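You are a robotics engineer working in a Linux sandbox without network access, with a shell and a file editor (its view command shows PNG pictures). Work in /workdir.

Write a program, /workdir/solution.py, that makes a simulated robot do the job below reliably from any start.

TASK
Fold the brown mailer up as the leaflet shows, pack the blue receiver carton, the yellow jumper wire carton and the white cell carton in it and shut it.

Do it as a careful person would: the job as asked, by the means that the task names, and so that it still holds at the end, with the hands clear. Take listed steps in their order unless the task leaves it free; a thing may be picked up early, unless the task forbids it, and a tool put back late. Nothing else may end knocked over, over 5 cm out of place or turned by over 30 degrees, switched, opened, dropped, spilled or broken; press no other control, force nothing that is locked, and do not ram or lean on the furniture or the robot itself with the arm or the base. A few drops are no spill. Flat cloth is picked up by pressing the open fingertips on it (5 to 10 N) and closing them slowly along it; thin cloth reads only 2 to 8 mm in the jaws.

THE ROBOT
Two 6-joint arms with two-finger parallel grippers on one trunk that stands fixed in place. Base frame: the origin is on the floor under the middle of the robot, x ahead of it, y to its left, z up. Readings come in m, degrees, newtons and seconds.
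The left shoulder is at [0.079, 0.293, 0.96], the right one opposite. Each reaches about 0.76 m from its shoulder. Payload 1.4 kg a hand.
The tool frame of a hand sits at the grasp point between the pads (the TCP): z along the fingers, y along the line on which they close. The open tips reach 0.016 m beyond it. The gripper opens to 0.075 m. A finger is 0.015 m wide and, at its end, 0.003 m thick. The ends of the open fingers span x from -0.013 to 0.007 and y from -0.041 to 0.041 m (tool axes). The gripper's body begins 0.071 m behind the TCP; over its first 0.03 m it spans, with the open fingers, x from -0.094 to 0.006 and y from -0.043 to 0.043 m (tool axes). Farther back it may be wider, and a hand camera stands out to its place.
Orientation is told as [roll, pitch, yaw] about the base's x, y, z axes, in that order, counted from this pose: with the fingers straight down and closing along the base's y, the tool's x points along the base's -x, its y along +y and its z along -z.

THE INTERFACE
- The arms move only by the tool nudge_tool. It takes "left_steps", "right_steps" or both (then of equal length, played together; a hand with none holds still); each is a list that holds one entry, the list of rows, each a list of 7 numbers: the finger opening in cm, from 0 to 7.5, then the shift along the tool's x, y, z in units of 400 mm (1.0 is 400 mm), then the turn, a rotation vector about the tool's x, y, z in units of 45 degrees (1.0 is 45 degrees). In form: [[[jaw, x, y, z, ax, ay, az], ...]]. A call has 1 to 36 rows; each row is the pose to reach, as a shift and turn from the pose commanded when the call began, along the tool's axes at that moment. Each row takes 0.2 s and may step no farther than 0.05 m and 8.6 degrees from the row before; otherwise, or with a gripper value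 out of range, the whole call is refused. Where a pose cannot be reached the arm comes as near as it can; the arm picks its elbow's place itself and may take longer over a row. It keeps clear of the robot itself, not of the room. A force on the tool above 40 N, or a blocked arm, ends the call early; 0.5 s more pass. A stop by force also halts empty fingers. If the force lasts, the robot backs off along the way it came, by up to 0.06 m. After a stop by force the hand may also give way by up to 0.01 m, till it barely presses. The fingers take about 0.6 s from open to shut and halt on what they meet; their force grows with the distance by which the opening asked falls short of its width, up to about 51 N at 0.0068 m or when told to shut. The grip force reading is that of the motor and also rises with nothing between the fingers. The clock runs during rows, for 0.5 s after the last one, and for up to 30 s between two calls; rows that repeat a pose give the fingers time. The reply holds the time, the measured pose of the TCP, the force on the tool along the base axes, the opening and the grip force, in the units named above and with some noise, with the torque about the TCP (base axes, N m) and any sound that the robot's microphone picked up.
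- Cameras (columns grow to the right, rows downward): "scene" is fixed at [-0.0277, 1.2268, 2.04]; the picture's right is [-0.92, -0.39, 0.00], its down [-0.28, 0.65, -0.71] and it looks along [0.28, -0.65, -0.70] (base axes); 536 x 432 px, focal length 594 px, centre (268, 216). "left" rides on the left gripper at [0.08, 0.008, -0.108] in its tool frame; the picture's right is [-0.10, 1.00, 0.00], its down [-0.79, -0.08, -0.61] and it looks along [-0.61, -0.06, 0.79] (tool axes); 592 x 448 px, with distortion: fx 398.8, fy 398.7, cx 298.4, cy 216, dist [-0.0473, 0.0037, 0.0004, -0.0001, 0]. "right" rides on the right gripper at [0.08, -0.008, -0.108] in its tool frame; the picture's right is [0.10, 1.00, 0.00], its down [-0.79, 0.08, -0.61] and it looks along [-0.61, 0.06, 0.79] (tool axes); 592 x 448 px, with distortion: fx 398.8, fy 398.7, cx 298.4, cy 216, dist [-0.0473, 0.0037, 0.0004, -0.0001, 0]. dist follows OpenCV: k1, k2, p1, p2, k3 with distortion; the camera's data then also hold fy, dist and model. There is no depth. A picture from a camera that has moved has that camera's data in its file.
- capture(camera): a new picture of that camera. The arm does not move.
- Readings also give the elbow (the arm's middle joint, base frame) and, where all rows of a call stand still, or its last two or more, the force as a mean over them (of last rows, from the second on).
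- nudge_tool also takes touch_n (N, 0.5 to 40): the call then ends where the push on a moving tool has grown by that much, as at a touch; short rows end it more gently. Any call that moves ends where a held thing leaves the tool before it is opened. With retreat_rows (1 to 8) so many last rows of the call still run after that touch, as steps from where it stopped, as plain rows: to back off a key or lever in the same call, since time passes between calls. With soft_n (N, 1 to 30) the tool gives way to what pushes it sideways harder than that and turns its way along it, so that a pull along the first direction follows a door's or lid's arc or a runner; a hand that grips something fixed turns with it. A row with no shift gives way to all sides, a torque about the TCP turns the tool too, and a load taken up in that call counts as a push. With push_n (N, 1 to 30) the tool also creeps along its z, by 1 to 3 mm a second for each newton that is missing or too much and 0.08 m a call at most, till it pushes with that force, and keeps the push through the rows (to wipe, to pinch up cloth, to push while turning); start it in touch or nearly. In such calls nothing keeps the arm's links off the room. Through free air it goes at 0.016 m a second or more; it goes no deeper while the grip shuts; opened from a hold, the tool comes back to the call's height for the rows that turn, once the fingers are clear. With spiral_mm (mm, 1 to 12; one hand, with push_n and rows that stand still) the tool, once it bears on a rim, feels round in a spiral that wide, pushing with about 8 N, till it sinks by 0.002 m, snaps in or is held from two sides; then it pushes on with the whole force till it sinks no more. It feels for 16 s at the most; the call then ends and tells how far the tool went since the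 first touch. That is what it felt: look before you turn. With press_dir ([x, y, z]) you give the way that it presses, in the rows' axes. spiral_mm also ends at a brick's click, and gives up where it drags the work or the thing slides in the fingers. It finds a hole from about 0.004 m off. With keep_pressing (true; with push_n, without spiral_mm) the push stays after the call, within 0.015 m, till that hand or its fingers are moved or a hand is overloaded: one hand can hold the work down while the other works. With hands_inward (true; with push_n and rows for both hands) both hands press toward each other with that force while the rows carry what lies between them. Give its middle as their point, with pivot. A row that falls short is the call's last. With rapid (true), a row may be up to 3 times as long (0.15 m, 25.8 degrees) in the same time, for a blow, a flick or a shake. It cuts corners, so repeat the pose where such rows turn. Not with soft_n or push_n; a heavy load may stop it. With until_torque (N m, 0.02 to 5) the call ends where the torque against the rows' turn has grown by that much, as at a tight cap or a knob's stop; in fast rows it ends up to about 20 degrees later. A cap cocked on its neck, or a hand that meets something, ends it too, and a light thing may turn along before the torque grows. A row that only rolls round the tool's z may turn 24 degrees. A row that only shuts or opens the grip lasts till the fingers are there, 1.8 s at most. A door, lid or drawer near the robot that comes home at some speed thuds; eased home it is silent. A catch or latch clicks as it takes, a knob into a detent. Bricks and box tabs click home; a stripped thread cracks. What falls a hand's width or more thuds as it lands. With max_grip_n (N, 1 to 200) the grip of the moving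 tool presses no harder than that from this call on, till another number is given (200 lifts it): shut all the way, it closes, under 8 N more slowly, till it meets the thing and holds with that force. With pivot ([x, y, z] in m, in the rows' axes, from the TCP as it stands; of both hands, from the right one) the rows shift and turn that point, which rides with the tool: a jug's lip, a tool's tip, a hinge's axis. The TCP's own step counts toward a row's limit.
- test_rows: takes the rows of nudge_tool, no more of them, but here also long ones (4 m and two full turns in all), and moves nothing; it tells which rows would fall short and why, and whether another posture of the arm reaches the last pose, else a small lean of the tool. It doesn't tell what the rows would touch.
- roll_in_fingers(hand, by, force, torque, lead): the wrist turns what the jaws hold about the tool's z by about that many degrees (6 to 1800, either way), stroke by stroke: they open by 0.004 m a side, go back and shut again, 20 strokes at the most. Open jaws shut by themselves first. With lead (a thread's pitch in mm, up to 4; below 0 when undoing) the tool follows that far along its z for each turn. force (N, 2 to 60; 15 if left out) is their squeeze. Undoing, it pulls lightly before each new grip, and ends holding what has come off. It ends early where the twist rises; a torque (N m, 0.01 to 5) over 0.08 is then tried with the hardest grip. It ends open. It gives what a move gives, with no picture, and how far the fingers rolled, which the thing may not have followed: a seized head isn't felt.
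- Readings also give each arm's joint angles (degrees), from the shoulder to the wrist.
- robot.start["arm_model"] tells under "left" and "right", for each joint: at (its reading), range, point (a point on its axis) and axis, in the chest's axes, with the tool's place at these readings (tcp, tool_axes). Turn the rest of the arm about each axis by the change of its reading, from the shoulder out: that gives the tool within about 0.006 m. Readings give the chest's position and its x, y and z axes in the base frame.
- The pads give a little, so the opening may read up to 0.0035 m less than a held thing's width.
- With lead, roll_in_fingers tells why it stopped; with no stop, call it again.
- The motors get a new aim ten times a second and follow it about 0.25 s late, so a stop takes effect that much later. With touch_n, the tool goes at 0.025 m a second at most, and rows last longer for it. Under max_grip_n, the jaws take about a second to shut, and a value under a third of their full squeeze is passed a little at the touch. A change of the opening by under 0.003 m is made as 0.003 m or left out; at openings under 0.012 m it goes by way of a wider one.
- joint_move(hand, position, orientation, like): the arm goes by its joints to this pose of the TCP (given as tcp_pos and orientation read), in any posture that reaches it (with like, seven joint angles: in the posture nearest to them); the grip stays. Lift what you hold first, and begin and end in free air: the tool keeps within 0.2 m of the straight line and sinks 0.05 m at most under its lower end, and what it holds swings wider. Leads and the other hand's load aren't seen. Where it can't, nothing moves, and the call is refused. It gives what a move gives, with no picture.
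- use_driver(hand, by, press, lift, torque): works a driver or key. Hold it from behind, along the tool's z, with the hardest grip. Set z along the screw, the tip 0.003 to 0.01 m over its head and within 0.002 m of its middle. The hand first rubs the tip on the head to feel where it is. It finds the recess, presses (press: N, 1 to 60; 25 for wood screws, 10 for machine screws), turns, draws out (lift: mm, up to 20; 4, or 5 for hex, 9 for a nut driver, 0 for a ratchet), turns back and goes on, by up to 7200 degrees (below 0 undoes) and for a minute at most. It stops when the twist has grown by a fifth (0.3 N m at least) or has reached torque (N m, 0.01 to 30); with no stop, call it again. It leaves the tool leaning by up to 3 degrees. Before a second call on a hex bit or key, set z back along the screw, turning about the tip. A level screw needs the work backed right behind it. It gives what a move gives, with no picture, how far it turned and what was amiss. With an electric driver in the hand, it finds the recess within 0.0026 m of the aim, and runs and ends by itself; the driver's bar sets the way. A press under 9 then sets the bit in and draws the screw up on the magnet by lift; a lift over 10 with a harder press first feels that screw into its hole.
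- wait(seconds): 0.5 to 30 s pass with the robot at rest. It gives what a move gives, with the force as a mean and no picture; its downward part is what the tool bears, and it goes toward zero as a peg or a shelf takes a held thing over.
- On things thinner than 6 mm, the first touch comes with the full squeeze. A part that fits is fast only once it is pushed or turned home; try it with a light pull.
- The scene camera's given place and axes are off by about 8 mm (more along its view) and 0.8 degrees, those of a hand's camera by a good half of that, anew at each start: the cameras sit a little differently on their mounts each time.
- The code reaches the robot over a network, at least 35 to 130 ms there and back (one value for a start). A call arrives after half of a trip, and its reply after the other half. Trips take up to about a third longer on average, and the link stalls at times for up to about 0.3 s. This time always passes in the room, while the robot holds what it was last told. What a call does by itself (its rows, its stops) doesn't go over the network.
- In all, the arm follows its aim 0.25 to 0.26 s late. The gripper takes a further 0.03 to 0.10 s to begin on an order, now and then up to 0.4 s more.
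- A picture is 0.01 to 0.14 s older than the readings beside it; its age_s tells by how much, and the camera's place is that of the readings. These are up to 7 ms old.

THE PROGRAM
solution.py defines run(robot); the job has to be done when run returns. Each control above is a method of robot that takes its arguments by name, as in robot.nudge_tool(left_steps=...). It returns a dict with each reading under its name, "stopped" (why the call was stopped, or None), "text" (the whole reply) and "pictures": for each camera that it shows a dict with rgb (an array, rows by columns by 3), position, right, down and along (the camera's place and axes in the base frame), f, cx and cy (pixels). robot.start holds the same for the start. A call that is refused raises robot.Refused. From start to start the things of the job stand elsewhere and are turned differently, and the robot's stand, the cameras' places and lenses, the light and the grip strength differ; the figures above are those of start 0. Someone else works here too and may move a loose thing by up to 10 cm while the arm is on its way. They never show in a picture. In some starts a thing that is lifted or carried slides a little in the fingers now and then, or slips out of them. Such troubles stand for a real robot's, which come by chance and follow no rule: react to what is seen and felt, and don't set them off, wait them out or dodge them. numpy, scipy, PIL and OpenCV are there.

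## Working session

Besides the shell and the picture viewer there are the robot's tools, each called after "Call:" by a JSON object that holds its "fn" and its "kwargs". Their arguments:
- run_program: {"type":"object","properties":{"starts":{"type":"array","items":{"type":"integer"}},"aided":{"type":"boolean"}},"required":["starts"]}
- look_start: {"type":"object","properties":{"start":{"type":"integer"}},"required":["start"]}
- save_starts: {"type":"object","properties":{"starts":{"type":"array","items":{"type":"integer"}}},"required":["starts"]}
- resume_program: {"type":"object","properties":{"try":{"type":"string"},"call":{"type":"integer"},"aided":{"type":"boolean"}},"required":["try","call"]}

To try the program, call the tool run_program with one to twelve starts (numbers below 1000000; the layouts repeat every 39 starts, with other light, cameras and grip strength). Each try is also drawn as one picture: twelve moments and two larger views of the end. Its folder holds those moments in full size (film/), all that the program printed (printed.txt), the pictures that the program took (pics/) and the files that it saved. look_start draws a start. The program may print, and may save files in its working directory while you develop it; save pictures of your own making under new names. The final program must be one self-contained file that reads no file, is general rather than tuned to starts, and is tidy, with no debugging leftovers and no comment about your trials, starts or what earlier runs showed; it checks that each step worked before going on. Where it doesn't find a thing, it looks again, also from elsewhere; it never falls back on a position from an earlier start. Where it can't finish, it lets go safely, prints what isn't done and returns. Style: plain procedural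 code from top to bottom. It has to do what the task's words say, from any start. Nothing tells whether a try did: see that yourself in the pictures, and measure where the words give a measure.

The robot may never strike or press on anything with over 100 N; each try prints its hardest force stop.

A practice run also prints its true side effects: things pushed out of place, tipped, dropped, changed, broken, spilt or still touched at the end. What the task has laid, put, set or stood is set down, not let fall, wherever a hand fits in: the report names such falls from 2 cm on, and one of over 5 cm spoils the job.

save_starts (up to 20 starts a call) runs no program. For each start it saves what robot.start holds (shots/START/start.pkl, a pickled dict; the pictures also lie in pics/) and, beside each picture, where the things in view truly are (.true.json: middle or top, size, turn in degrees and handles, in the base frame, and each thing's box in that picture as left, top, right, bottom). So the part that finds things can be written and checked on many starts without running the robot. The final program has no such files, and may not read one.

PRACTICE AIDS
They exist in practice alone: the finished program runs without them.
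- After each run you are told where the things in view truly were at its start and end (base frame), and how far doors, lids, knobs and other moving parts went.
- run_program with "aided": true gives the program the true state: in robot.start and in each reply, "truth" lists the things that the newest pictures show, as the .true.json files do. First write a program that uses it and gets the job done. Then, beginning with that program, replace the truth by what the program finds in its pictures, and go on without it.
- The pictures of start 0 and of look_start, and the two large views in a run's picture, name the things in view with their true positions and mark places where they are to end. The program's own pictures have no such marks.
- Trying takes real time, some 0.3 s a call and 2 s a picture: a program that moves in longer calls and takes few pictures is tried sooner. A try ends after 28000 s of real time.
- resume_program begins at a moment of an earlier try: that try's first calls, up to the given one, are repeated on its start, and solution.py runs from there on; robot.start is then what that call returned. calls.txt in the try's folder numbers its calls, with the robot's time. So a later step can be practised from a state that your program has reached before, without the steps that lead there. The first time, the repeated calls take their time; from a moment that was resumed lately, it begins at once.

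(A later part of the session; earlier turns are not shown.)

```bash
cd /workdir && cat src/h_main.py && cat dev.py && cat final.py
```

```text
# ------------------------------------------------------------------ the job

def choose_place():
    """Keeps the work within the stretch of table on which the things lie."""
    outline = outline_at(world["box"])
    corners = np.vstack([footprint(name, pose) for name, pose in world["cartons"].items()])
    world["near"] = min(walls_outline()[:, 0].min(), corners[:, 0].min())
    world["far"] = max(outline[:, 0].max(), corners[:, 0].max(), 0.62)
    world["right"] = min(-0.15, min(pose[1, 3] for pose in world["cartons"].values()))
    world["place"] = np.array([np.clip(world["far"] - 0.235, 0.4, 0.43), 0.13])


def find_things():
    find_mailer()
    find_cartons(*CARTONS)
    choose_place()


def lay_out_blank():
    """Brings the blank to the work place and refines the calibration there."""
    for _ in range(3):
        place_blank()
        if calibrate_again():
            return
        stand_by(*HANDS)
        look("right")


def raise_walls():
    stand_by(*HANDS)
    work("left", raise_back_wall, ("back",), 70)
    checkpoint("back")
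    work("right", raise_front_wall, ("front", "back"), 72)


def fold_lid_flaps():
    stand_by("left")
    look("left")
    for hand in ("right", "left"):
        work(hand, fold_wing, ("wing" + SIGN[hand], "lid"), 83)
    checkpoint("wings")
    work("right", crease_tuck, ("tuck", "lid"), 35)


def clear_hands():
    for hand in HANDS:
        travel_round(hand, park_pose(hand), 0.075)


def give_up():
    """Lets go of the mailer, puts a carton in the hand back where it lay and takes the hands away."""
    if "place" not in world:
        return
    with suppress(Exception):
        recover()
        if in_hand():
            travel_round("right", shifted(world["taken_at"], 0.09 * Z))
            pose = shifted(world["taken_at"], touch_down(world["taken_at"], 2.5) * Z)
            go("right", pose, jaw=CARTONS[world["carrying"]][1] + 0.015, rest=3)
            world["carrying"] = None
            go("right", shifted(pose, 0.09 * Z))
        clear_hands()


JOB = (("find the mailer and the cartons", find_things),
       ("slide the blank to the work place", lay_out_blank),
       ("raise the back and front walls", raise_walls),
       ("fold the right side", lambda: fold_side("right")),
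       ("fold the left side", lambda: fold_side("left")),
       ("pack the cartons", pack),
       ("fold the lid's wings and tuck", fold_lid_flaps),
       ("shut the lid", lambda: work("left", shut_lid, ("lid", "tuck"), 90)),
       ("park the hands", clear_hands))


def insist(stage):
    """Does a stage of the job; where a move is hindered, it clears the hands and goes on from what is done."""
    for _ in range(2):
        with suppress(Hindered):
            return stage()
        log("INSIST")
        if "place" in world:
            recover()
    return stage()


def run(robot):
    set_up(robot)
    for number, (_, stage) in enumerate(JOB):
        try:
            insist(stage)
        except Exception as trouble:
            give_up()
            print(f"Stopped: {trouble}. Not done: " + "; ".join(name for name, _ in JOB[number:]) + ".")
            return
    print("The mailer is folded, packed and shut.")
# ---- development helpers (not part of the final program)
import pickle,os,sys,time as _time,traceback
np.set_printoptions(precision=4,suppress=True,linewidth=200)
_LOG=open('log.txt','a')
def log(*a): print(*a,file=_LOG,flush=True)
class Proxy:
    def __init__(s,robot,n=0): s.r=robot;s.n=n;s.start=robot.start;s.Refused=robot.Refused;s.truth={}
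    def __getattr__(s,name):
        f=getattr(s.r,name)
        def call(**k):
            s.n+=1; r=f(**k)
            for t in r.get('truth') or []: s.truth[t['name']]=dict(t,n=s.n)
            x=[l for l in r['text'].split('\n') if not l.startswith(('stops so far','time_s','left_','right_','chest','taken','left joints allow','right joints allow'))]
            if (x or r.get('stopped')) and name!='test_rows': log('  !',s.n,r.get('stopped') or '',' / '.join(x)[:300])
            return r
        return call
def checkpoint(name):
    n=world['robot'].n
    pickle.dump((n,dict({k:v for k,v in world.items() if k!='robot'},_truth=world['robot'].truth),arms),open(f'ck_{name}.pkl','wb')); log('CK',name,n)
def restore(robot,run,name):
    import glob
    runs=run if isinstance(run,(list,tuple)) else [run]
    cands=[pickle.load(open(f,'rb')) for r in runs for f in glob.glob(f'/workdir/runs/{r if isinstance(r,str) else "%03d"%r}*/ck_{name}.pkl') if os.path.dirname(f)!=os.getcwd()]
    def far(c): return abs(c[1]['reply']['time_s']-robot.start['time_s'])*0.01+sum(np.abs(np.array(c[1]['reply'][h+'_joint angles'])-robot.start[h+'_joint angles']).sum() for h in HANDS)
    n,w,a=min(cands,key=far); log('restored',n,round(far((n,w,a)),2))
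    world.update(w);arms.update(a);world['robot']=Proxy(robot,n);world['robot'].truth=world.pop('_truth',{});[world.setdefault(k,v) for k,v in dict(carrying=None,holder=None,rolled=[],floor=0.0,done=[]).items()]
    world['packed']=world['packed'] or {}
    for v in arms.values(): v['force']=np.r_[v['force'],np.zeros(6-len(v['force']))]
_SN=[0]
def snap(tag,*cams):
    out=[]
    for c in cams or ('scene',):
        v=take(c);_SN[0]+=1;out.append(v)
        cv2.imwrite(f's{_SN[0]:03d}_{tag}_{c[0]}.png',v['rgb'][:,:,::-1])
    log(tag,angles()); return out
def angles():
    T=world['robot'].truth; n=world['robot'].n
    s=' '.join(''.join(w[0] for w in k.split()[2:])+('d' if k.endswith('lid') else '')+('g' if k.endswith('wing') else '')+'=%.0f'%t['now'] for k,t in sorted(T.items()) if 'now' in t and t['n']>n-4 and abs(t['now'])>0.6)
    m=T.get('brown mailer')
    return s+(f" | {m['centre']} {m['yaw']} t{m['tilt']}" if m else '')
def where(hand,B=None):
    p=true_pose(hand); g=arms[hand]['goal']
    if B is not None: p=np.linalg.inv(B)@p; g=np.linalg.inv(B)@g
    return f"{hand[0]} at {np.round(p[:3,3]*1000,1)} goal {np.round(g[:3,3]*1000,1)} dq {np.round(np.degrees(inverse(hand,arms[hand]['sent'],arms[hand]['q'])[0]-read_joints(hand)),1)} F {world['reply'][hand+'_contact_force']}"
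def test(paths):
    to_tcp=frame(origin=-TIP);steps={}
    for hand,poses in paths.items():
        back=np.linalg.inv(arms[hand]['sent']@to_tcp);rows=[]
        for pose in poses:
            q=inverse(hand,pose,arms[hand]['q'])[0]; step=back@forward(hand,q-arms[hand]['offset'])@to_tcp
            rows.append(np.r_[100*arms[hand]['jaw'],step[:3,3]/0.4,turn_of(step[:3,:3])/np.radians(45)].tolist())
        steps[hand+'_steps']=[rows]
    return world['robot'].test_rows(**steps)['text']
def low(hand,pose,jaw): return (place(pose,grippts(hand,jaw))[:,2].min()-TABLE)*1000
_move=move
def move(paths,speed=0.15,jaw=None,rest=0,**o):
    for hand,poses in paths.items():
        j=jaw.get(hand) if isinstance(jaw,dict) else jaw; j=arms[hand]['jaw'] if j is None else j
        for k,p in enumerate(poses):
            p=p[0] if isinstance(p,tuple) else p
            z=low(hand,p,max(j,arms[hand]['jaw']) if k==0 else j)
            if z<-2.5: log(f'  ?? {hand} stop {k} is {z:.0f} mm under the table')
    _move(paths,speed,jaw,rest,**o)
    c=clearance(read_joints('left')+arms['left']['offset'],arms['left']['jaw'],read_joints('right')+arms['right']['offset'],arms['right']['jaw'])
    d=clearance(*[v for h in HANDS for v in (inverse(h,arms[h]['sent'],arms[h]['q'])[0],arms[h]['jaw'])])
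    if c[0]<0.015 or d[0]<0.025: log(f'  ?? arms {c[0]*1000:.0f} mm apart {c[1]} {c[2]}; commanded {d[0]*1000:.0f} {d[1]} {d[2]}')
def mark(tag,hand=None,cams=None):
    if hand: log('   ',where(hand,bench_of()))
    snap(tag,*(cams or ('scene',)))
def raw_box():
    T=world['robot'].truth; m=T['brown mailer']; yaw=np.radians(m['yaw']); P=[(0,0)];Q=[m['centre'][:2]]
    for k,p in (('front wall',(0,-0.054)),('back wall',(0,0.054)),('left outer wall',(-0.0909,0)),('right outer wall',(0.0909,0))):
        t=T.get('brown mailer '+k)
        if t and t['n']==m['n']: P.append(p);Q.append(t['pivot'][:2])
    P=np.array(P);Q=np.array(Q)
    f=least_squares(lambda v:np.r_[((P@turn(Z*v[2])[:2,:2].T+v[:2])-Q).ravel()/0.0003,(v[2]-yaw)/0.005],np.r_[Q[0],yaw]).x
    return flat_frame(*f)
def true_box(): return world['corr']@raw_box()
NAMES={'front':'front wall','back':'back wall','lid':'lid','tuck':'tuck flap'}
for _s,_w in (('+','right'),('-','left')):
    NAMES.update({'front ear'+_s:_w+' front ear','back ear'+_s:_w+' back ear','wing'+_s:_w+' lid wing','outer'+_s:_w+' outer wall','top'+_s:_w+' wall top','inner'+_s:_w+' inner wall'})
def true_angles():
    T=world['robot'].truth; return {k:T['brown mailer '+v]['now'] for k,v in NAMES.items() if 'brown mailer '+v in T}
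def keep(tag,views,**more):
    _SN[0]+=1; n=world['robot'].n
    for v in views: cv2.imwrite(f"s{_SN[0]:03d}_{tag}_{v['name'][0]}.png",v['rgb'][:,:,::-1])
    pickle.dump(dict(tag=tag,views=views,world={k:v for k,v in world.items() if k not in('robot','views','reply')},arms=arms,box=true_box() if AIDED() else None,angles=true_angles(),
        cartons={c:true_carton(c) for c in CARTONS if AIDED() and any(k.startswith(c) for k in world['robot'].truth)},truth=world['robot'].truth,n=n,**more),open(f'k{_SN[0]:03d}.pkl','wb'))
AIDED=lambda: 'corr' in world and bool(world['robot'].truth)
_take=take; LAST={}
def take(name):
    LAST[name]=_take(name); return LAST[name]
_locate=locate
def locate(hand,names):
    prior=dict(box=world['box'],angles=dict(world['angles'])); ok=_locate(hand,names); now=dict(box=world['box'],angles=world['angles'])
    for v in LAST.values(): v.pop('planes',None)
    world.update(prior); keep('look',[LAST[hand],LAST['scene']],names=names,est=now); world.update(now)
    T=true_angles() if AIDED() else {}; s=''
    if AIDED(): s=f"err {np.round((world['box']-true_box())[:2,3]*1000,1)} {np.degrees(wrap(heading(world['box'])-heading(true_box()))):.1f}"
    log('look',hand[0],'' if ok else 'NOT FOUND',' '.join(f"{n}={angle_of(n):.0f}/{T.get(n,np.nan):.0f}" for n in names),s,'moved',np.round((world['box']-prior['box'])[:2,3]*1000))
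    return ok
_spot=spot_carton
def spot_carton(view,name,middle,reach,floors=(TABLE,),least=0.55,swivel=90):
    p=_spot(view,name,middle,reach,floors,least,swivel)
    if not view.get('kept'): view['kept']=1; keep('carton',[view],name=name)
    if p is not None:
        s=''
        if AIDED() and any(k.startswith(name) for k in world['robot'].truth): T=true_carton(name); s=f"err {np.round((p-T)[:2,3]*1000,1)} {(np.degrees(heading(p)-heading(T))+90)%180-90:.1f}"
        log('carton',name,np.round(p[:3,3],3),s)
    return p
STAGES=['found','placed','front','right','left','packed','tuck','shut','parked']
for _s,(_w,_f) in zip(STAGES,JOB): globals()['stage_'+_s]=_f
def stages(robot,run=None,after=None,last='parked'):
    if run: restore(robot,run,after)
    else: set_up(Proxy(robot))
    try:
        for s in STAGES[STAGES.index(after)+1 if after else 0:STAGES.index(last)+1]:
            insist(globals()["stage_"+s]); checkpoint(s)
    except Exception: log(traceback.format_exc()[-900:]); snap('fail','scene','left','right')
def guarded(f):
    def run(robot):
        try: f(robot)
        except Exception: log(traceback.format_exc()[-600:]); snap('fail','scene','left','right')
    return run
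TRACE=[0]
def trace(hand,force,lag):
    if not TRACE[0]: return
    take('scene'); take(hand); a=true_angles(); B=np.linalg.inv(bench_of()); log(' '.join(f'{k}={a[k]:.0f}' for k in TRACE[0]),f'    f={force:.1f} lag={lag*1000:.1f}',np.round((B@true_pose(hand))[:3,3]*1000),np.round((B@arms[hand]['goal'])[:3,3]*1000))
def true_carton(name):
    t=[v for k,v in world['robot'].truth.items() if k.startswith(name)][0]
    return world['corr']@flat_frame(*t['centre'][:2],np.radians(t['yaw']+90))
def cartons():
    if not AIDED(): return [log('   ',n,'est',np.round(p[:2,3]*1000),round(np.degrees(heading(p)))) for n,p in world['packed'].items()]
    B=np.linalg.inv(bench_of(true_box()))
    for n in world['packed']:
        t=[v for k,v in world['robot'].truth.items() if k.startswith(n)][0]; c=B@true_carton(n)
        log('   ',n,np.round(c[:2,3]*1000),round(np.degrees(heading(c))),t['centre'][2],t['tilt'],'est',np.round(world['packed'][n][:2,3]*1000),round(np.degrees(heading(world['packed'][n]))),'age',world['robot'].n-t['n'])
def fine(tag):
     a=true_angles(); log(tag,' '.join(f'{k}={v:.1f}' for k,v in a.items() if abs(v)>3 and k[:3] in ('top','inn','bac') and 'ear' not in k),'w',[world['reply'][h+'_grip_width'] for h in HANDS],'clicks',world['clicks'])
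def found_box():
    if 'brown mailer' not in world['robot'].truth: return
    world['corr']=world['box']@np.linalg.inv(raw_box()); log('absolute',np.round((world['box']-raw_box())[:2,3]*1000,1),round(np.degrees(heading(world['corr'])),2))
def resume(robot,run,last='parked'):
    import glob
    def far(f):
        c=pickle.load(open(f,'rb')); return abs(c[1]['reply']['time_s']-robot.start['time_s'])*0.01+sum(np.abs(np.array(c[1]['reply'][h+'_joint angles'])-robot.start[h+'_joint angles']).sum() for h in HANDS)
    fs=[f for s in STAGES for f in glob.glob(f'/workdir/runs/{run}*/ck_{s}.pkl') if os.path.dirname(f)!=os.getcwd()]
    stages(robot,run,os.path.basename(min(fs,key=far))[3:-4],last)
def restore_k(robot,run,k):
    import glob
    d=pickle.load(open(glob.glob(f'/workdir/runs/{run}*/k{k:03d}.pkl')[0],'rb')); world.update(d['world']); arms.update(d['arms'])
    world.update(robot=Proxy(robot,d['n']),reply=robot.start,views=[]); world.setdefault('done',[]); world['robot'].truth=d['truth']; log('restored',d['n']); return d
def watch(*hands):
    global send
    _s=send
    def send(aims,**k):
        try: _s(aims,**k)
        finally:
            for h in hands:
                if h in aims: log(world['robot'].n,where(h),np.degrees(read_joints(h)+arms[h]['offset']-arms[h]['q']).round(1),world['reply'][h+'_ft_torque'])
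import re,build
s=build.lib()
s=re.sub(r'^ *(log|mark|fine|checkpoint|trace|cartons|found_box)\(.*\n','',s,flags=re.M)
open('/workdir/solution.py','w').write(s)
```

Call:
{"fn": "run_program", "kwargs": {"starts": [227,229,230], "aided": true}}

```text
start 227: the program ran to its end; ended at 1828 s after 818 calls; force stops 0; side effects: none; picture: runs/118_start227/film.png
truly, at the start (base frame, m): brown mailer middle [0.347, 0.192, 0.741], turned -117.0 degrees; blue receiver carton middle [0.376, -0.145, 0.748], turned 114.0 degrees; brown mailer inside top [0.35, 0.19, 0.743], turned -117.0 degrees; yellow jumper wire carton middle [0.53, -0.135, 0.748], turned 46.0 degrees; white cell carton middle [0.593, -0.053, 0.749], turned 124.0 degrees; brown mailer right inner wall middle [0.26, 0.021, 0.741], turned to 0.0 degrees (shut 90.0, open 0.0); brown mailer right outer wall middle [0.291, 0.083, 0.741], turned to -0.0 degrees (shut 90.0, open 0.0); brown mailer right front ear middle [0.221, 0.131, 0.741], turned to -0.0 degrees (shut 90.0, open 0.0); brown mailer front wall middle [0.271, 0.23, 0.741], turned to 0.0 degrees (shut 90.0, open 0.0); brown mailer right wall top middle [0.276, 0.051, 0.741], turned to 0.0 degrees (shut 90.0, open 0.0); brown mailer right back ear middle [0.371, 0.055, 0.741], turned to 0.0 degrees (shut 90.0, open 0.0); brown mailer back wall middle [0.423, 0.153, 0.741], turned to -0.0 degrees (shut 90.0, open 0.0); brown mailer right lid wing middle [0.452, 0.024, 0.741], turned to 0.0 degrees (shut 90.0, open 0.0); brown mailer left front ear middle [0.322, 0.329, 0.741], turned to -0.0 degrees (shut 90.0, open 0.0); brown mailer left outer wall middle [0.402, 0.301, 0.741], turned to -0.0 degrees (shut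 90.0, open 0.0); brown mailer lid middle [0.498, 0.115, 0.741], turned to -0.0 degrees (shut 90.0, open 0.0)
truly, at the end (base frame, m): brown mailer middle [0.438, 0.151, 0.741], turned -88.0 degrees; brown mailer left wall top middle [0.436, 0.239, 0.804], turned to 93.0 degrees (shut 90.0, open 0.0); brown mailer left outer wall middle [0.435, 0.242, 0.773], turned to 89.6 degrees (shut 90.0, open 0.0); brown mailer left lid wing middle [0.437, 0.23, 0.779], turned to 90.1 degrees (shut 90.0, open 0.0); brown mailer front wall middle [0.384, 0.149, 0.773], turned to 89.4 degrees (shut 90.0, open 0.0); brown mailer tuck flap middle [0.387, 0.149, 0.772], turned to 88.1 degrees (shut 90.0, open 0.0); brown mailer lid middle [0.439, 0.151, 0.802], turned to 91.5 degrees (shut 90.0, open 0.0); brown mailer back wall middle [0.492, 0.153, 0.773], turned to 91.0 degrees (shut 90.0, open 0.0); brown mailer right wall top middle [0.441, 0.063, 0.804], turned to 93.0 degrees (shut 90.0, open 0.0); brown mailer right inner wall middle [0.441, 0.067, 0.773], turned to 86.3 degrees (shut 90.0, open 0.0); brown mailer right outer wall middle [0.441, 0.06, 0.773], turned to 89.6 degrees (shut 90.0, open 0.0); steel parts dish middle [0.08, -0.67, 0.781], turned 180.0 degrees
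truly, parts that move: brown mailer right inner wall turns from 90 (shut) to 0 (open) degrees: 0 at the start, -0.1 to 98.5 on the way, 86.3 at the end; brown mailer right outer wall turns from 90 (shut) to 0 (open) degrees: -0 at the start, -1.2 to 90.4 on the way, 89.6 at the end; brown mailer right front ear turns from 90 (shut) to 0 (open) degrees: -0 at the start, -1.1 to 148.1 on the way, 89.5 at the end; brown mailer front wall turns from 90 (shut) to 0 (open) degrees: 0 at the start, 0 to 138.8 on the way, 89.4 at the end; brown mailer right wall top turns from 90 (shut) to 0 (open) degrees: 0 at the start, 0 to 98.9 on the way, 93 at the end; brown mailer right back ear turns from 90 (shut) to 0 (open) degrees: 0 at the start, -29.4 to 158.5 on the way, 90 at the end; brown mailer back wall turns from 90 (shut) to 0 (open) degrees: -0 at the start, -0 to 147.4 on the way, 91 at the end; brown mailer right lid wing turns from 90 (shut) to 0 (open) degrees: 0 at the start, -1 to 155.9 on the way, 93.1 at the end

start 229: the program ran to its end; ended at 1886 s after 888 calls; force stops 0; side effects: none; picture: runs/118_start229/film.png
truly, at the start (base frame, m): brown mailer middle [0.46, 0.268, 0.741], turned -42.0 degrees; blue receiver carton middle [0.493, -0.103, 0.748], turned -109.0 degrees; brown mailer inside top [0.463, 0.271, 0.743], turned -42.0 degrees; yellow jumper wire carton middle [0.509, 0.05, 0.748], turned -167.0 degrees; white cell carton middle [0.297, -0.104, 0.749], turned 77.0 degrees; brown mailer left front ear middle [0.321, 0.28, 0.741], turned to -0.0 degrees (shut 90.0, open 0.0); brown mailer front wall middle [0.403, 0.204, 0.741], turned to 0.0 degrees (shut 90.0, open 0.0); brown mailer left outer wall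 middle [0.369, 0.35, 0.741], turned to -0.0 degrees (shut 90.0, open 0.0); brown mailer left wall top middle [0.344, 0.373, 0.741], turned to 0.0 degrees (shut 90.0, open 0.0); brown mailer left inner wall middle [0.318, 0.396, 0.741], turned to 0.0 degrees (shut 90.0, open 0.0); brown mailer right front ear middle [0.487, 0.131, 0.741], turned to -0.0 degrees (shut 90.0, open 0.0); brown mailer left back ear middle [0.434, 0.405, 0.741], turned to 0.0 degrees (shut 90.0, open 0.0); brown mailer back wall middle [0.518, 0.331, 0.741], turned to -0.0 degrees (shut 90.0, open 0.0); brown mailer right outer wall middle [0.551, 0.185, 0.741], turned to -0.0 degrees (shut 90.0, open 0.0); brown mailer right wall top middle [0.577, 0.162, 0.741], turned to 0.0 degrees (shut 90.0, open 0.0); brown mailer right back ear middle [0.599, 0.255, 0.741], turned to 0.0 degrees (shut 90.0, open 0.0)
truly, at the end (base frame, m): brown mailer left wall top middle [0.438, 0.239, 0.805], turned to 89.0 degrees (shut 90.0, open 0.0); brown mailer left outer wall middle [0.438, 0.242, 0.773], turned to 89.6 degrees (shut 90.0, open 0.0); brown mailer left lid wing middle [0.439, 0.229, 0.779], turned to 92.5 degrees (shut 90.0, open 0.0); brown mailer front wall middle [0.385, 0.15, 0.773], turned to 89.4 degrees (shut 90.0, open 0.0); brown mailer tuck flap middle [0.388, 0.15, 0.772], turned to 88.2 degrees (shut 90.0, open 0.0); brown mailer lid middle [0.439, 0.151, 0.802], turned to 91.4 degrees (shut 90.0, open 0.0); brown mailer back wall middle [0.492, 0.151, 0.773], turned to 91.0 degrees (shut 90.0, open 0.0); brown mailer right wall top middle [0.44, 0.063, 0.805], turned to 81.0 degrees (shut 90.0, open 0.0); brown mailer right inner wall middle [0.44, 0.067, 0.775], turned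 to 98.3 degrees (shut 90.0, open 0.0); brown mailer right outer wall middle [0.44, 0.06, 0.773], turned to 89.6 degrees (shut 90.0, open 0.0); top left desk drawer middle [0.001, -0.406, 0.618], slid to 0.0 (shut 0.0, open 0.33)
truly, parts that move: brown mailer left front ear turns from 90 (shut) to 0 (open) degrees: -0 at the start, -1.5 to 152.1 on the way, 89.5 at the end; brown mailer front wall turns from 90 (shut) to 0 (open) degrees: 0 at the start, 0 to 135.1 on the way, 89.4 at the end; brown mailer left outer wall turns from 90 (shut) to 0 (open) degrees: -0 at the start, -0 to 90.4 on the way, 89.6 at the end; brown mailer left wall top turns from 90 (shut) to 0 (open) degrees: 0 at the start, -0.1 to 98.9 on the way, 89 at the end; brown mailer left inner wall turns from 90 (shut) to 0 (open) degrees: 0 at the start, 0 to 106.5 on the way, 90.3 at the end; brown mailer right front ear turns from 90 (shut) to 0 (open) degrees: -0 at the start, -1.5 to 148 on the way, 89.5 at the end; brown mailer left back ear turns from 90 (shut) to 0 (open) degrees: 0 at the start, -28 to 150 on the way, 89.5 at the end; brown mailer back wall turns from 90 (shut) to 0 (open) degrees: -0 at the start, -0 to 147.1 on the way, 91 at the end

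start 230: the program ran to its end; ended at 1648 s after 768 calls; force stops 0; side effects: none; picture: runs/118_start230/film.png
truly, at the start (base frame, m): brown mailer middle [0.348, 0.152, 0.741], turned -116.0 degrees; blue receiver carton middle [0.457, -0.095, 0.748], turned 84.0 degrees; brown mailer inside top [0.352, 0.15, 0.743], turned -116.0 degrees; yellow jumper wire carton middle [0.317, -0.097, 0.748], turned 73.0 degrees; white cell carton middle [0.314, -0.166, 0.749], turned 109.0 degrees; brown mailer front wall middle [0.272, 0.189, 0.741], turned to 0.0 degrees (shut 90.0, open 0.0); brown mailer left outer wall middle [0.402, 0.262, 0.741], turned to -0.0 degrees (shut 90.0, open 0.0); brown mailer back wall middle [0.425, 0.114, 0.741], turned to -0.0 degrees (shut 90.0, open 0.0); brown mailer left front ear middle [0.321, 0.288, 0.741], turned to -0.0 degrees (shut 90.0, open 0.0); brown mailer right inner wall middle [0.265, -0.021, 0.741], turned to 0.0 degrees (shut 90.0, open 0.0); brown mailer left back ear middle [0.472, 0.215, 0.741], turned to 0.0 degrees (shut 90.0, open 0.0); brown mailer left wall top middle [0.417, 0.293, 0.741], turned to 0.0 degrees (shut 90.0, open 0.0); brown mailer right wall top middle [0.28, 0.01, 0.741], turned to 0.0 degrees (shut 90.0, open 0.0); brown mailer right outer wall middle [0.295, 0.041, 0.741], turned to -0.0 degrees (shut 90.0, open 0.0); brown mailer left inner wall middle [0.432, 0.324, 0.741], turned to 0.0 degrees (shut 90.0, open 0.0); brown mailer right front ear middle [0.224, 0.088, 0.741], turned to -0.0 degrees (shut 90.0, open 0.0)
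truly, at the end (base frame, m): brown mailer middle [0.436, 0.153, 0.741], turned -86.0 degrees; brown mailer left wall top middle [0.43, 0.24, 0.804], turned to 92.8 degrees (shut 90.0, open 0.0); brown mailer left outer wall middle [0.43, 0.243, 0.773], turned to 89.6 degrees (shut 90.0, open 0.0); brown mailer left lid wing middle [0.432, 0.231, 0.779], turned to 92.3 degrees (shut 90.0, open 0.0); brown mailer front wall middle [0.382, 0.149, 0.773], turned to 89.4 degrees (shut 90.0, open 0.0); brown mailer tuck flap middle [0.385, 0.149, 0.772], turned to 88.2 degrees (shut 90.0, open 0.0); brown mailer lid middle [0.437, 0.153, 0.802], turned to 91.4 degrees (shut 90.0, open 0.0); brown mailer back wall middle [0.489, 0.156, 0.773], turned to 91.0 degrees (shut 90.0, open 0.0); brown mailer right wall top middle [0.442, 0.065, 0.804], turned to 93.1 degrees (shut 90.0, open 0.0); steel parts dish middle [0.03, -0.62, 0.781], turned 180.0 degrees; brown mailer right lid wing middle [0.443, 0.075, 0.779], turned to 94.6 degrees (shut 90.0, open 0.0); brown mailer right inner wall middle [0.442, 0.069, 0.773], turned to 86.2 degrees (shut 90.0, open 0.0); brown mailer right outer wall middle [0.442, 0.062, 0.773], turned to 89.6 degrees (shut 90.0, open 0.0)
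truly, parts that move: brown mailer front wall turns from 90 (shut) to 0 (open) degrees: 0 at the start, 0 to 138.1 on the way, 89.4 at the end; brown mailer left outer wall turns from 90 (shut) to 0 (open) degrees: -0 at the start, -0 to 90.4 on the way, 89.6 at the end; brown mailer back wall turns from 90 (shut) to 0 (open) degrees: -0 at the start, -0 to 147.2 on the way, 91 at the end; brown mailer left front ear turns from 90 (shut) to 0 (open) degrees: -0 at the start, -6.5 to 150.5 on the way, 89.5 at the end; brown mailer right inner wall turns from 90 (shut) to 0 (open) degrees: 0 at the start, -0.1 to 110 on the way, 86.2 at the end; brown mailer left back ear turns from 90 (shut) to 0 (open) degrees: 0 at the start, -28.2 to 150.9 on the way, 89.5 at the end; brown mailer left wall top turns from 90 (shut) to 0 (open) degrees: 0 at the start, -0.2 to 99.4 on the way, 92.8 at the end; brown mailer right wall top turns from 90 (shut) to 0 (open) degrees: 0 at the start, -0.1 to 98.7 on the way, 93.1 at the end
```

```bash
cd /workdir && cat src/a_core.py
```

```text
import re
from contextlib import suppress
from functools import lru_cache
from itertools import permutations

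import numpy as np
import cv2
from scipy.ndimage import map_coordinates
from scipy.optimize import least_squares
from scipy.spatial import ConvexHull
from scipy.spatial.distance import cdist
from scipy.spatial.transform import Rotation

HANDS = ("left", "right")
SIDE = {"left": -1, "right": 1}
TABLE = 0.740
BOARD = 0.003
TIP = np.array([0.0, 0.0, 0.016])
DOWN = np.diag([-1.0, 1.0, -1.0])
JOINTS = [0, 1, 3, 4, 5, 6]
STIFFNESS = np.array([80.0, 80.0, 80.0, 10.0, 10.0, 10.0])
FRICTION = np.radians([0.44, 1.47, 1.08, 1.28, 1.07, 1.02])
SAG = np.radians([0.0, -0.18, -0.18, 0.0, 0.0, 0.0])
X, Y, Z = np.eye(3)
GRIPPER_BODY = np.array([(x, y, z) for x in (-0.094, 0.008) for y in (-0.045, 0.045) for z in (-0.075, -0.107)])
GRIPPER_CAMERA = np.array([(x, y, z) for x in (0.072, 0.104) for y in (-0.022, 0.022) for z in (-0.12, -0.152)])

world = {}
arms = {}


class Unfinished(Exception):
    """A step that could not be done."""


class Hindered(Exception):
    """A move that ended before its goal."""


# ---------------------------------------------------------------- geometry

def turn(vector):
    """The rotation matrix of a rotation vector."""
    return cv2.Rodrigues(np.asarray(vector, float))[0]


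def spin(axis, degrees):
    return turn(np.asarray(axis, float) * np.radians(degrees))


def turn_of(matrix):
    return Rotation.from_matrix(matrix).as_rotvec()


def unit(vector):
    vector = np.asarray(vector, float)
    return vector / np.linalg.norm(vector, axis=-1, keepdims=True)


def frame(axes=np.eye(3), origin=(0, 0, 0)):
    result = np.eye(4)
    result[:3, :3] = axes
    result[:3, 3] = origin
    return result


def place(pose, points):
    return np.asarray(points, float) @ pose[:3, :3].T + pose[:3, 3]


def flat_frame(x, y, angle, z=TABLE):
    return frame(turn(Z * angle), (x, y, z))


def heading(pose):
    return np.arctan2(pose[1, 0], pose[0, 0])


def wrap(angle):
    return (angle + np.pi) % (2 * np.pi) - np.pi


def blend(a, b, share):
    step = turn_of(b[:3, :3] @ a[:3, :3].T)
    return frame(turn(step * share) @ a[:3, :3], a[:3, 3] + share * (b[:3, 3] - a[:3, 3]))


def gap(a, b):
    """Distance in m and angle in degrees between two poses."""
    return (np.linalg.norm(a[:3, 3] - b[:3, 3]),
            np.degrees(np.linalg.norm(turn_of(a[:3, :3] @ b[:3, :3].T))))


def shifted(pose, step):
    return frame(pose[:3, :3], pose[:3, 3] + step)


# -------------------------------------------------------------- kinematics

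def chain(hand, q):
    """A point and the direction of each joint's axis, and the pose of the fingertips, at the joint angles q."""
    arm = arms[hand]
    axes, origin = np.eye(3), arm["shift"]
    points, lines = np.empty((6, 3)), np.empty((6, 3))
    for i in range(6):
        point, line = arm["point"][i], arm["axis"][i]
        points[i], lines[i] = axes @ point + origin, axes @ line
        axes = axes @ turn(line * (q[i] - arm["at"][i]))
        origin = points[i] - axes @ point
    return points, lines, frame(axes, origin) @ arm["home"]


def forward(hand, q):
    return chain(hand, q)[2]


def jacobian_at(hand, q):
    points, lines, pose = chain(hand, q)
    return np.vstack([np.cross(lines, pose[:3, 3] - points).T, lines.T])


def inverse(hand, pose, q):
    """Joint angles near q for a pose of the fingertips, and by how much they miss it."""
    low, high = arms[hand]["range"].T
    weight = np.array([1, 1, 1, 0.1, 0.1, 0.1])
    q = np.array(q, float)
    for _ in range(40):
        now = forward(hand, q)
        error = weight * np.r_[pose[:3, 3] - now[:3, 3], turn_of(pose[:3, :3] @ now[:3, :3].T)]
        if np.linalg.norm(error) < 1e-5:
            break
        jacobian = jacobian_at(hand, q) * weight[:, None]
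        push = jacobian.T @ error
        jacobian[:, ((q <= low) & (push < 0)) | ((q >= high) & (push > 0))] = 0
        step = jacobian.T @ np.linalg.solve(jacobian @ jacobian.T + 1e-5 * np.eye(6), error)
        if np.abs(step).max() < 1e-6:
            break
        q = np.clip(q + step * min(1, 0.3 / np.abs(step).max()), low, high)
    return q, np.linalg.norm(error)


def read_pose(hand):
    reply = world["reply"]
    axes = Rotation.from_euler("xyz", reply[hand + "_orientation"], degrees=True).as_matrix() @ DOWN
    return frame(axes, reply[hand + "_tcp_pos"] + axes @ TIP + arms[hand]["shift"])


def read_joints(hand):
    q = np.radians(np.array(world["reply"][hand + "_joint angles"])[JOINTS])
    return inverse(hand, read_pose(hand), q)[0]


def true_pose(hand):
    """Where the fingertips are, by the readings and the calibration."""
    return forward(hand, read_joints(hand) + arms[hand]["offset"])


def set_up(robot):
    world.update(robot=robot, reply=robot.start, clicks=0, carrying=None, holder=None, rolled=[], cartons={}, packed={},
                 floor=0.0, angles={}, views=[], blanks=[], done=[])
    chest = np.array([0.0, 0.0, round(robot.start["chest position"][2], 3)])
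    for hand in HANDS:
        model = robot.start["arm_model"][hand]
        axes = Rotation.from_matrix(np.array(model["tool_axes"]).T).as_matrix()
        arms[hand] = arm = {
            "at": np.radians(np.array(model["at"])[JOINTS]),
            "range": np.radians(np.array(model["range"])[JOINTS]),
            "point": np.array(model["point"])[JOINTS] + chest,
            "axis": unit(np.array(model["axis"])[JOINTS]),
            "home": frame(axes, model["tcp"] + chest + axes @ TIP),
            "offset": np.zeros(6),
            "shift": np.zeros(3),
            "lead": np.zeros(6),
            "force": np.zeros(6),
            "jaw": 0.075,
            "mount": camera_mount(hand),
        }
        arm["q"] = read_joints(hand)
        arm["goal"] = arm["sent"] = forward(hand, arm["q"])


def camera_mount(hand):
    """The nominal pose of a hand's camera in the frame of the fingertips."""
    side = SIDE[hand]
    right, along = unit([0.1 * side, 1.0, 0.0]), unit([-0.6094, 0.0609 * side, 0.7905])
    axes = Rotation.from_matrix(np.array([right, np.cross(along, right), along]).T).as_matrix()
    return frame(axes, np.array([0.08, -0.008 * side, -0.108]) - TIP)


# ------------------------------------------------------------------ motion

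def ask(control, **arguments):
    """Calls one of the robot's controls and counts the clicks that were heard."""
    reply = getattr(world["robot"], control)(**arguments)
    world["clicks"] += reply["text"].count("click")
    return reply


def play(aims, **options):
    """One call of rows (commanded pose, opening) for each moving hand; tells what cut it short, if anything."""
    to_tcp, steps = frame(origin=-TIP), {}
    for hand, rows in aims.items():
        back = np.linalg.inv(arms[hand]["sent"] @ to_tcp)
        steps[hand + "_steps"] = [[]]
        for pose, jaw in rows[:36]:
            step = back @ pose @ to_tcp
            row = np.r_[100 * jaw, step[:3, 3] / 0.4, turn_of(step[:3, :3]) / np.radians(45)]
            steps[hand + "_steps"][0].append(row.tolist())
            arms[hand]["sent"], arms[hand]["jaw"] = pose, jaw
    reply = world["reply"] = ask("nudge_tool", **steps, **options)
    return reply["stopped"] or ("a pose was out of reach" if "out of reach" in reply["text"] else "")


def send(aims, **options):
    """Plays any number of rows. A stop also unloads the resting hand, which then gets its command again."""
    while any(aims.values()):
        aims, played = within_steps(aims), 36
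        trouble = play(aims, **options)
        if trouble:
            resting = {hand: [(arms[hand]["sent"], arms[hand]["jaw"])] for hand in HANDS if hand not in aims}
            for _ in range(3):
                if all([adopt_pose(hand) for hand in HANDS]):
                    break
            if resting and play(within_steps(resting)) or "left the tool" not in trouble or world["carrying"]:
                for hand in aims:
                    synchronise(hand)
                raise Hindered(trouble)
            played = max(1, int((re.findall(r"row (\d+)", trouble) or [1])[0]) - 1)
        aims = {hand: rows[played:] for hand, rows in aims.items()}


def adopt_pose(hand):
    """Makes the pose that the arm is commanded to known, by a joint move to where it stands; tells whether that ran through."""
    pose = arms[hand]["sent"] = forward(hand, read_joints(hand))
    angles = Rotation.from_matrix(pose[:3, :3] @ DOWN).as_euler("xyz", degrees=True)
    position = place(pose, -TIP) - arms[hand]["shift"]
    try:
        world["reply"] = ask("joint_move", hand=hand, position=position.tolist(), orientation=angles.tolist(),
                             like=world["reply"][hand + "_joint angles"])
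    except world["robot"].Refused:
        log("REFUSED joint move", hand)
        return True
    return not world["reply"]["stopped"]


def synchronise(hand):
    """Gives up the arm's goal for the pose in which it stands."""
    arm = arms[hand]
    arm.update(q=read_joints(hand) + arm["offset"], lead=np.zeros(6), force=np.zeros(6))
    arm["goal"] = forward(hand, arm["q"])
    adopt_pose(hand)


def command(hand):
    """The pose to ask for, so that the soft joints come to rest at their goal and bear the wanted force."""
    arm = arms[hand]
    low, high = arm["range"].T
    strain = jacobian_at(hand, arm["q"]).T @ arm["force"] / STIFFNESS
    q = arm["q"] - arm["offset"] + arm["lead"] + SAG + strain
    return forward(hand, np.clip(q, low + 0.002, high - 0.002))


def plan(hand, stops, speed, jaw):
    """Rows through poses or (pose, force or wrench) pairs, with a lead on each joint that makes up for its friction."""
    arm = arms[hand]
    rows = []
    for stop in stops:
        pose, force = stop if isinstance(stop, tuple) else (stop, np.zeros(3))
        force = np.r_[force, np.zeros(6 - len(force))]
        begin, before = arm["goal"], arm["force"]
        distance, angle = gap(begin, pose)
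        count = int(np.ceil(max(1, distance / (0.2 * speed) - 0.01, angle / 5.5, np.linalg.norm(force - before) / 3)))
        for share in np.arange(1, count + 1) / count:
            q = inverse(hand, blend(begin, pose, share), arm["q"])[0]
            limit = np.maximum(FRICTION, np.abs(arm["lead"]))
            arm["lead"] = np.clip(arm["lead"] + 8 * (q - arm["q"]), -limit, limit)
            if np.abs(q - arm["q"]).max() > 1e-3:
                arm["lead"] = np.clip(arm["lead"], -FRICTION, FRICTION)
            arm["q"], arm["force"] = q, before + share * (force - before)
            rows.append((command(hand), jaw))
        arm["goal"] = pose
    return rows


def within_steps(aims):
    """Splits rows, for all hands alike, wherever one would step too far."""
    result = {hand: [] for hand in aims}
    last = {hand: arms[hand]["sent"] for hand in aims}
    for row in zip(*aims.values()):
        now = dict(zip(aims, row))
        parts = max(int(np.ceil((np.array(gap(last[hand], now[hand][0])) / (0.045, 8.0)).max())) for hand in aims)
        parts = max(parts, 1)
        for hand, (pose, jaw) in now.items():
            result[hand] += [(blend(last[hand], pose, (k + 1) / parts), jaw) for k in range(parts)]
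            last[hand] = pose
    return result


def move(paths, speed=0.15, jaw=None, rest=0, **options):
    """Takes the fingertips of one hand or both through lists of poses."""
    aims = {}
    for hand, poses in paths.items():
        opening = jaw.get(hand) if isinstance(jaw, dict) else jaw
        rows = plan(hand, poses, speed, arms[hand]["jaw"] if opening is None else opening)
        aims[hand] = rows
    count = max(len(rows) for rows in aims.values()) + rest
    send({hand: rows + rows[-1:] * (count - len(rows)) for hand, rows in aims.items()}, **options)


def go(hand, *poses, speed=0.2, jaw=None, rest=0):
    move({hand: list(poses)}, speed, jaw, rest)


def settle(*hands, within=0.0012):
    """Corrects what friction has left of a move through free air."""
    for _ in range(4):
        aims = {}
        for hand in hands:
            arm = arms[hand]
            if gap(true_pose(hand), forward(hand, arm["q"]))[0] < within:
                continue
            error = arm["q"] - arm["offset"] - read_joints(hand)
            held = (arm["lead"] + error) * np.sign(error)
            fresh = np.sign(error) * np.maximum(held, 0.85 * FRICTION)
            arm["lead"] = np.where(np.abs(error) > np.radians(0.1), fresh, arm["lead"] * 0.8)
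            aims[hand] = [(command(hand), arm["jaw"])] * 3
        if not aims:
            return
        send(aims)


def tool(position, yaw=0.0, pitch=0.0, roll=0.0):
    """A pose of the fingertips: straight down, then rolled, pitched and turned."""
    return frame(spin(Z, yaw) @ spin(Y, pitch) @ spin(X, roll) @ DOWN, position)


def bearing(hand, point):
    base = arms[hand]["point"][0]
    return np.degrees(np.arctan2(point[1] - base[1], point[0] - base[0]))


def solve(hand, pose, margin=3.0):
    """Joint angles for a pose that keep clear of the joints' limits, or None."""
    low, high = arms[hand]["range"].T
    for twist in (0.0, 1.5, -1.5):
        q, miss = inverse(hand, pose, np.array([np.radians(bearing(hand, pose[:3, 3])), 0.6, 1.6, 0.9, 1.57, twist]))
        if miss < 1e-4 and np.minimum(q - low, high - q).min() > np.radians(margin):
            return q
    return None


def fits(hand, pose, margin=8.0):
    """Whether the arm reaches a pose with room to spare and the gripper stays clear of the robot's own shelf."""
    corners = place(pose, np.vstack([GRIPPER_BODY, GRIPPER_CAMERA]))
    return bool(np.all((corners[:, 0] > 0.18) | (corners[:, 2] > 0.9) & (corners[:, 0] > 0.13))) and solve(hand, pose, margin) is not None


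def can_press(hand, pose):
    """Whether a pose fits, with the elbow bent enough to bear a load."""
    return fits(hand, pose) and solve(hand, pose)[2] > np.radians(42)


def joint_path(hand, begin, pose):
    """Poses from the joint angles begin to a pose, each joint turning evenly, no lower than the straight line."""
    end = solve(hand, pose, 0.5)
    if end is None:
        raise Hindered("a pose was out of reach")
    shares = np.linspace(0, 1, 2 + int(np.abs(end - begin).max() / 0.1))[1:]
    poses = [forward(hand, begin + (end - begin) * share) for share in shares]
    for stop, share in zip(poses, shares):
        stop[2, 3] = max(stop[2, 3], forward(hand, begin)[2, 3] * (1 - share) + pose[2, 3] * share)
    return poses


def follow(hand, path, speed, jaw, rest):
    """A move through free air. Where the arm ends far from its goal, it gets its command anew."""
    go(hand, *path, speed=speed, jaw=jaw, rest=rest)
    arm = arms[hand]
    if np.abs(read_joints(hand) + arm["offset"] - arm["q"]).max() > np.radians(2.5):
        log("ASTRAY", hand, np.degrees(read_joints(hand) + arm["offset"] - arm["q"]).round(1))
        row = arm["sent"], arm["jaw"]
        adopt_pose(hand)
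        send({hand: [row] * 3})


def travel(hand, pose, jaw=None, rest=0):
    follow(hand, joint_path(hand, arms[hand]["q"], pose), 0.25, jaw, rest)
```

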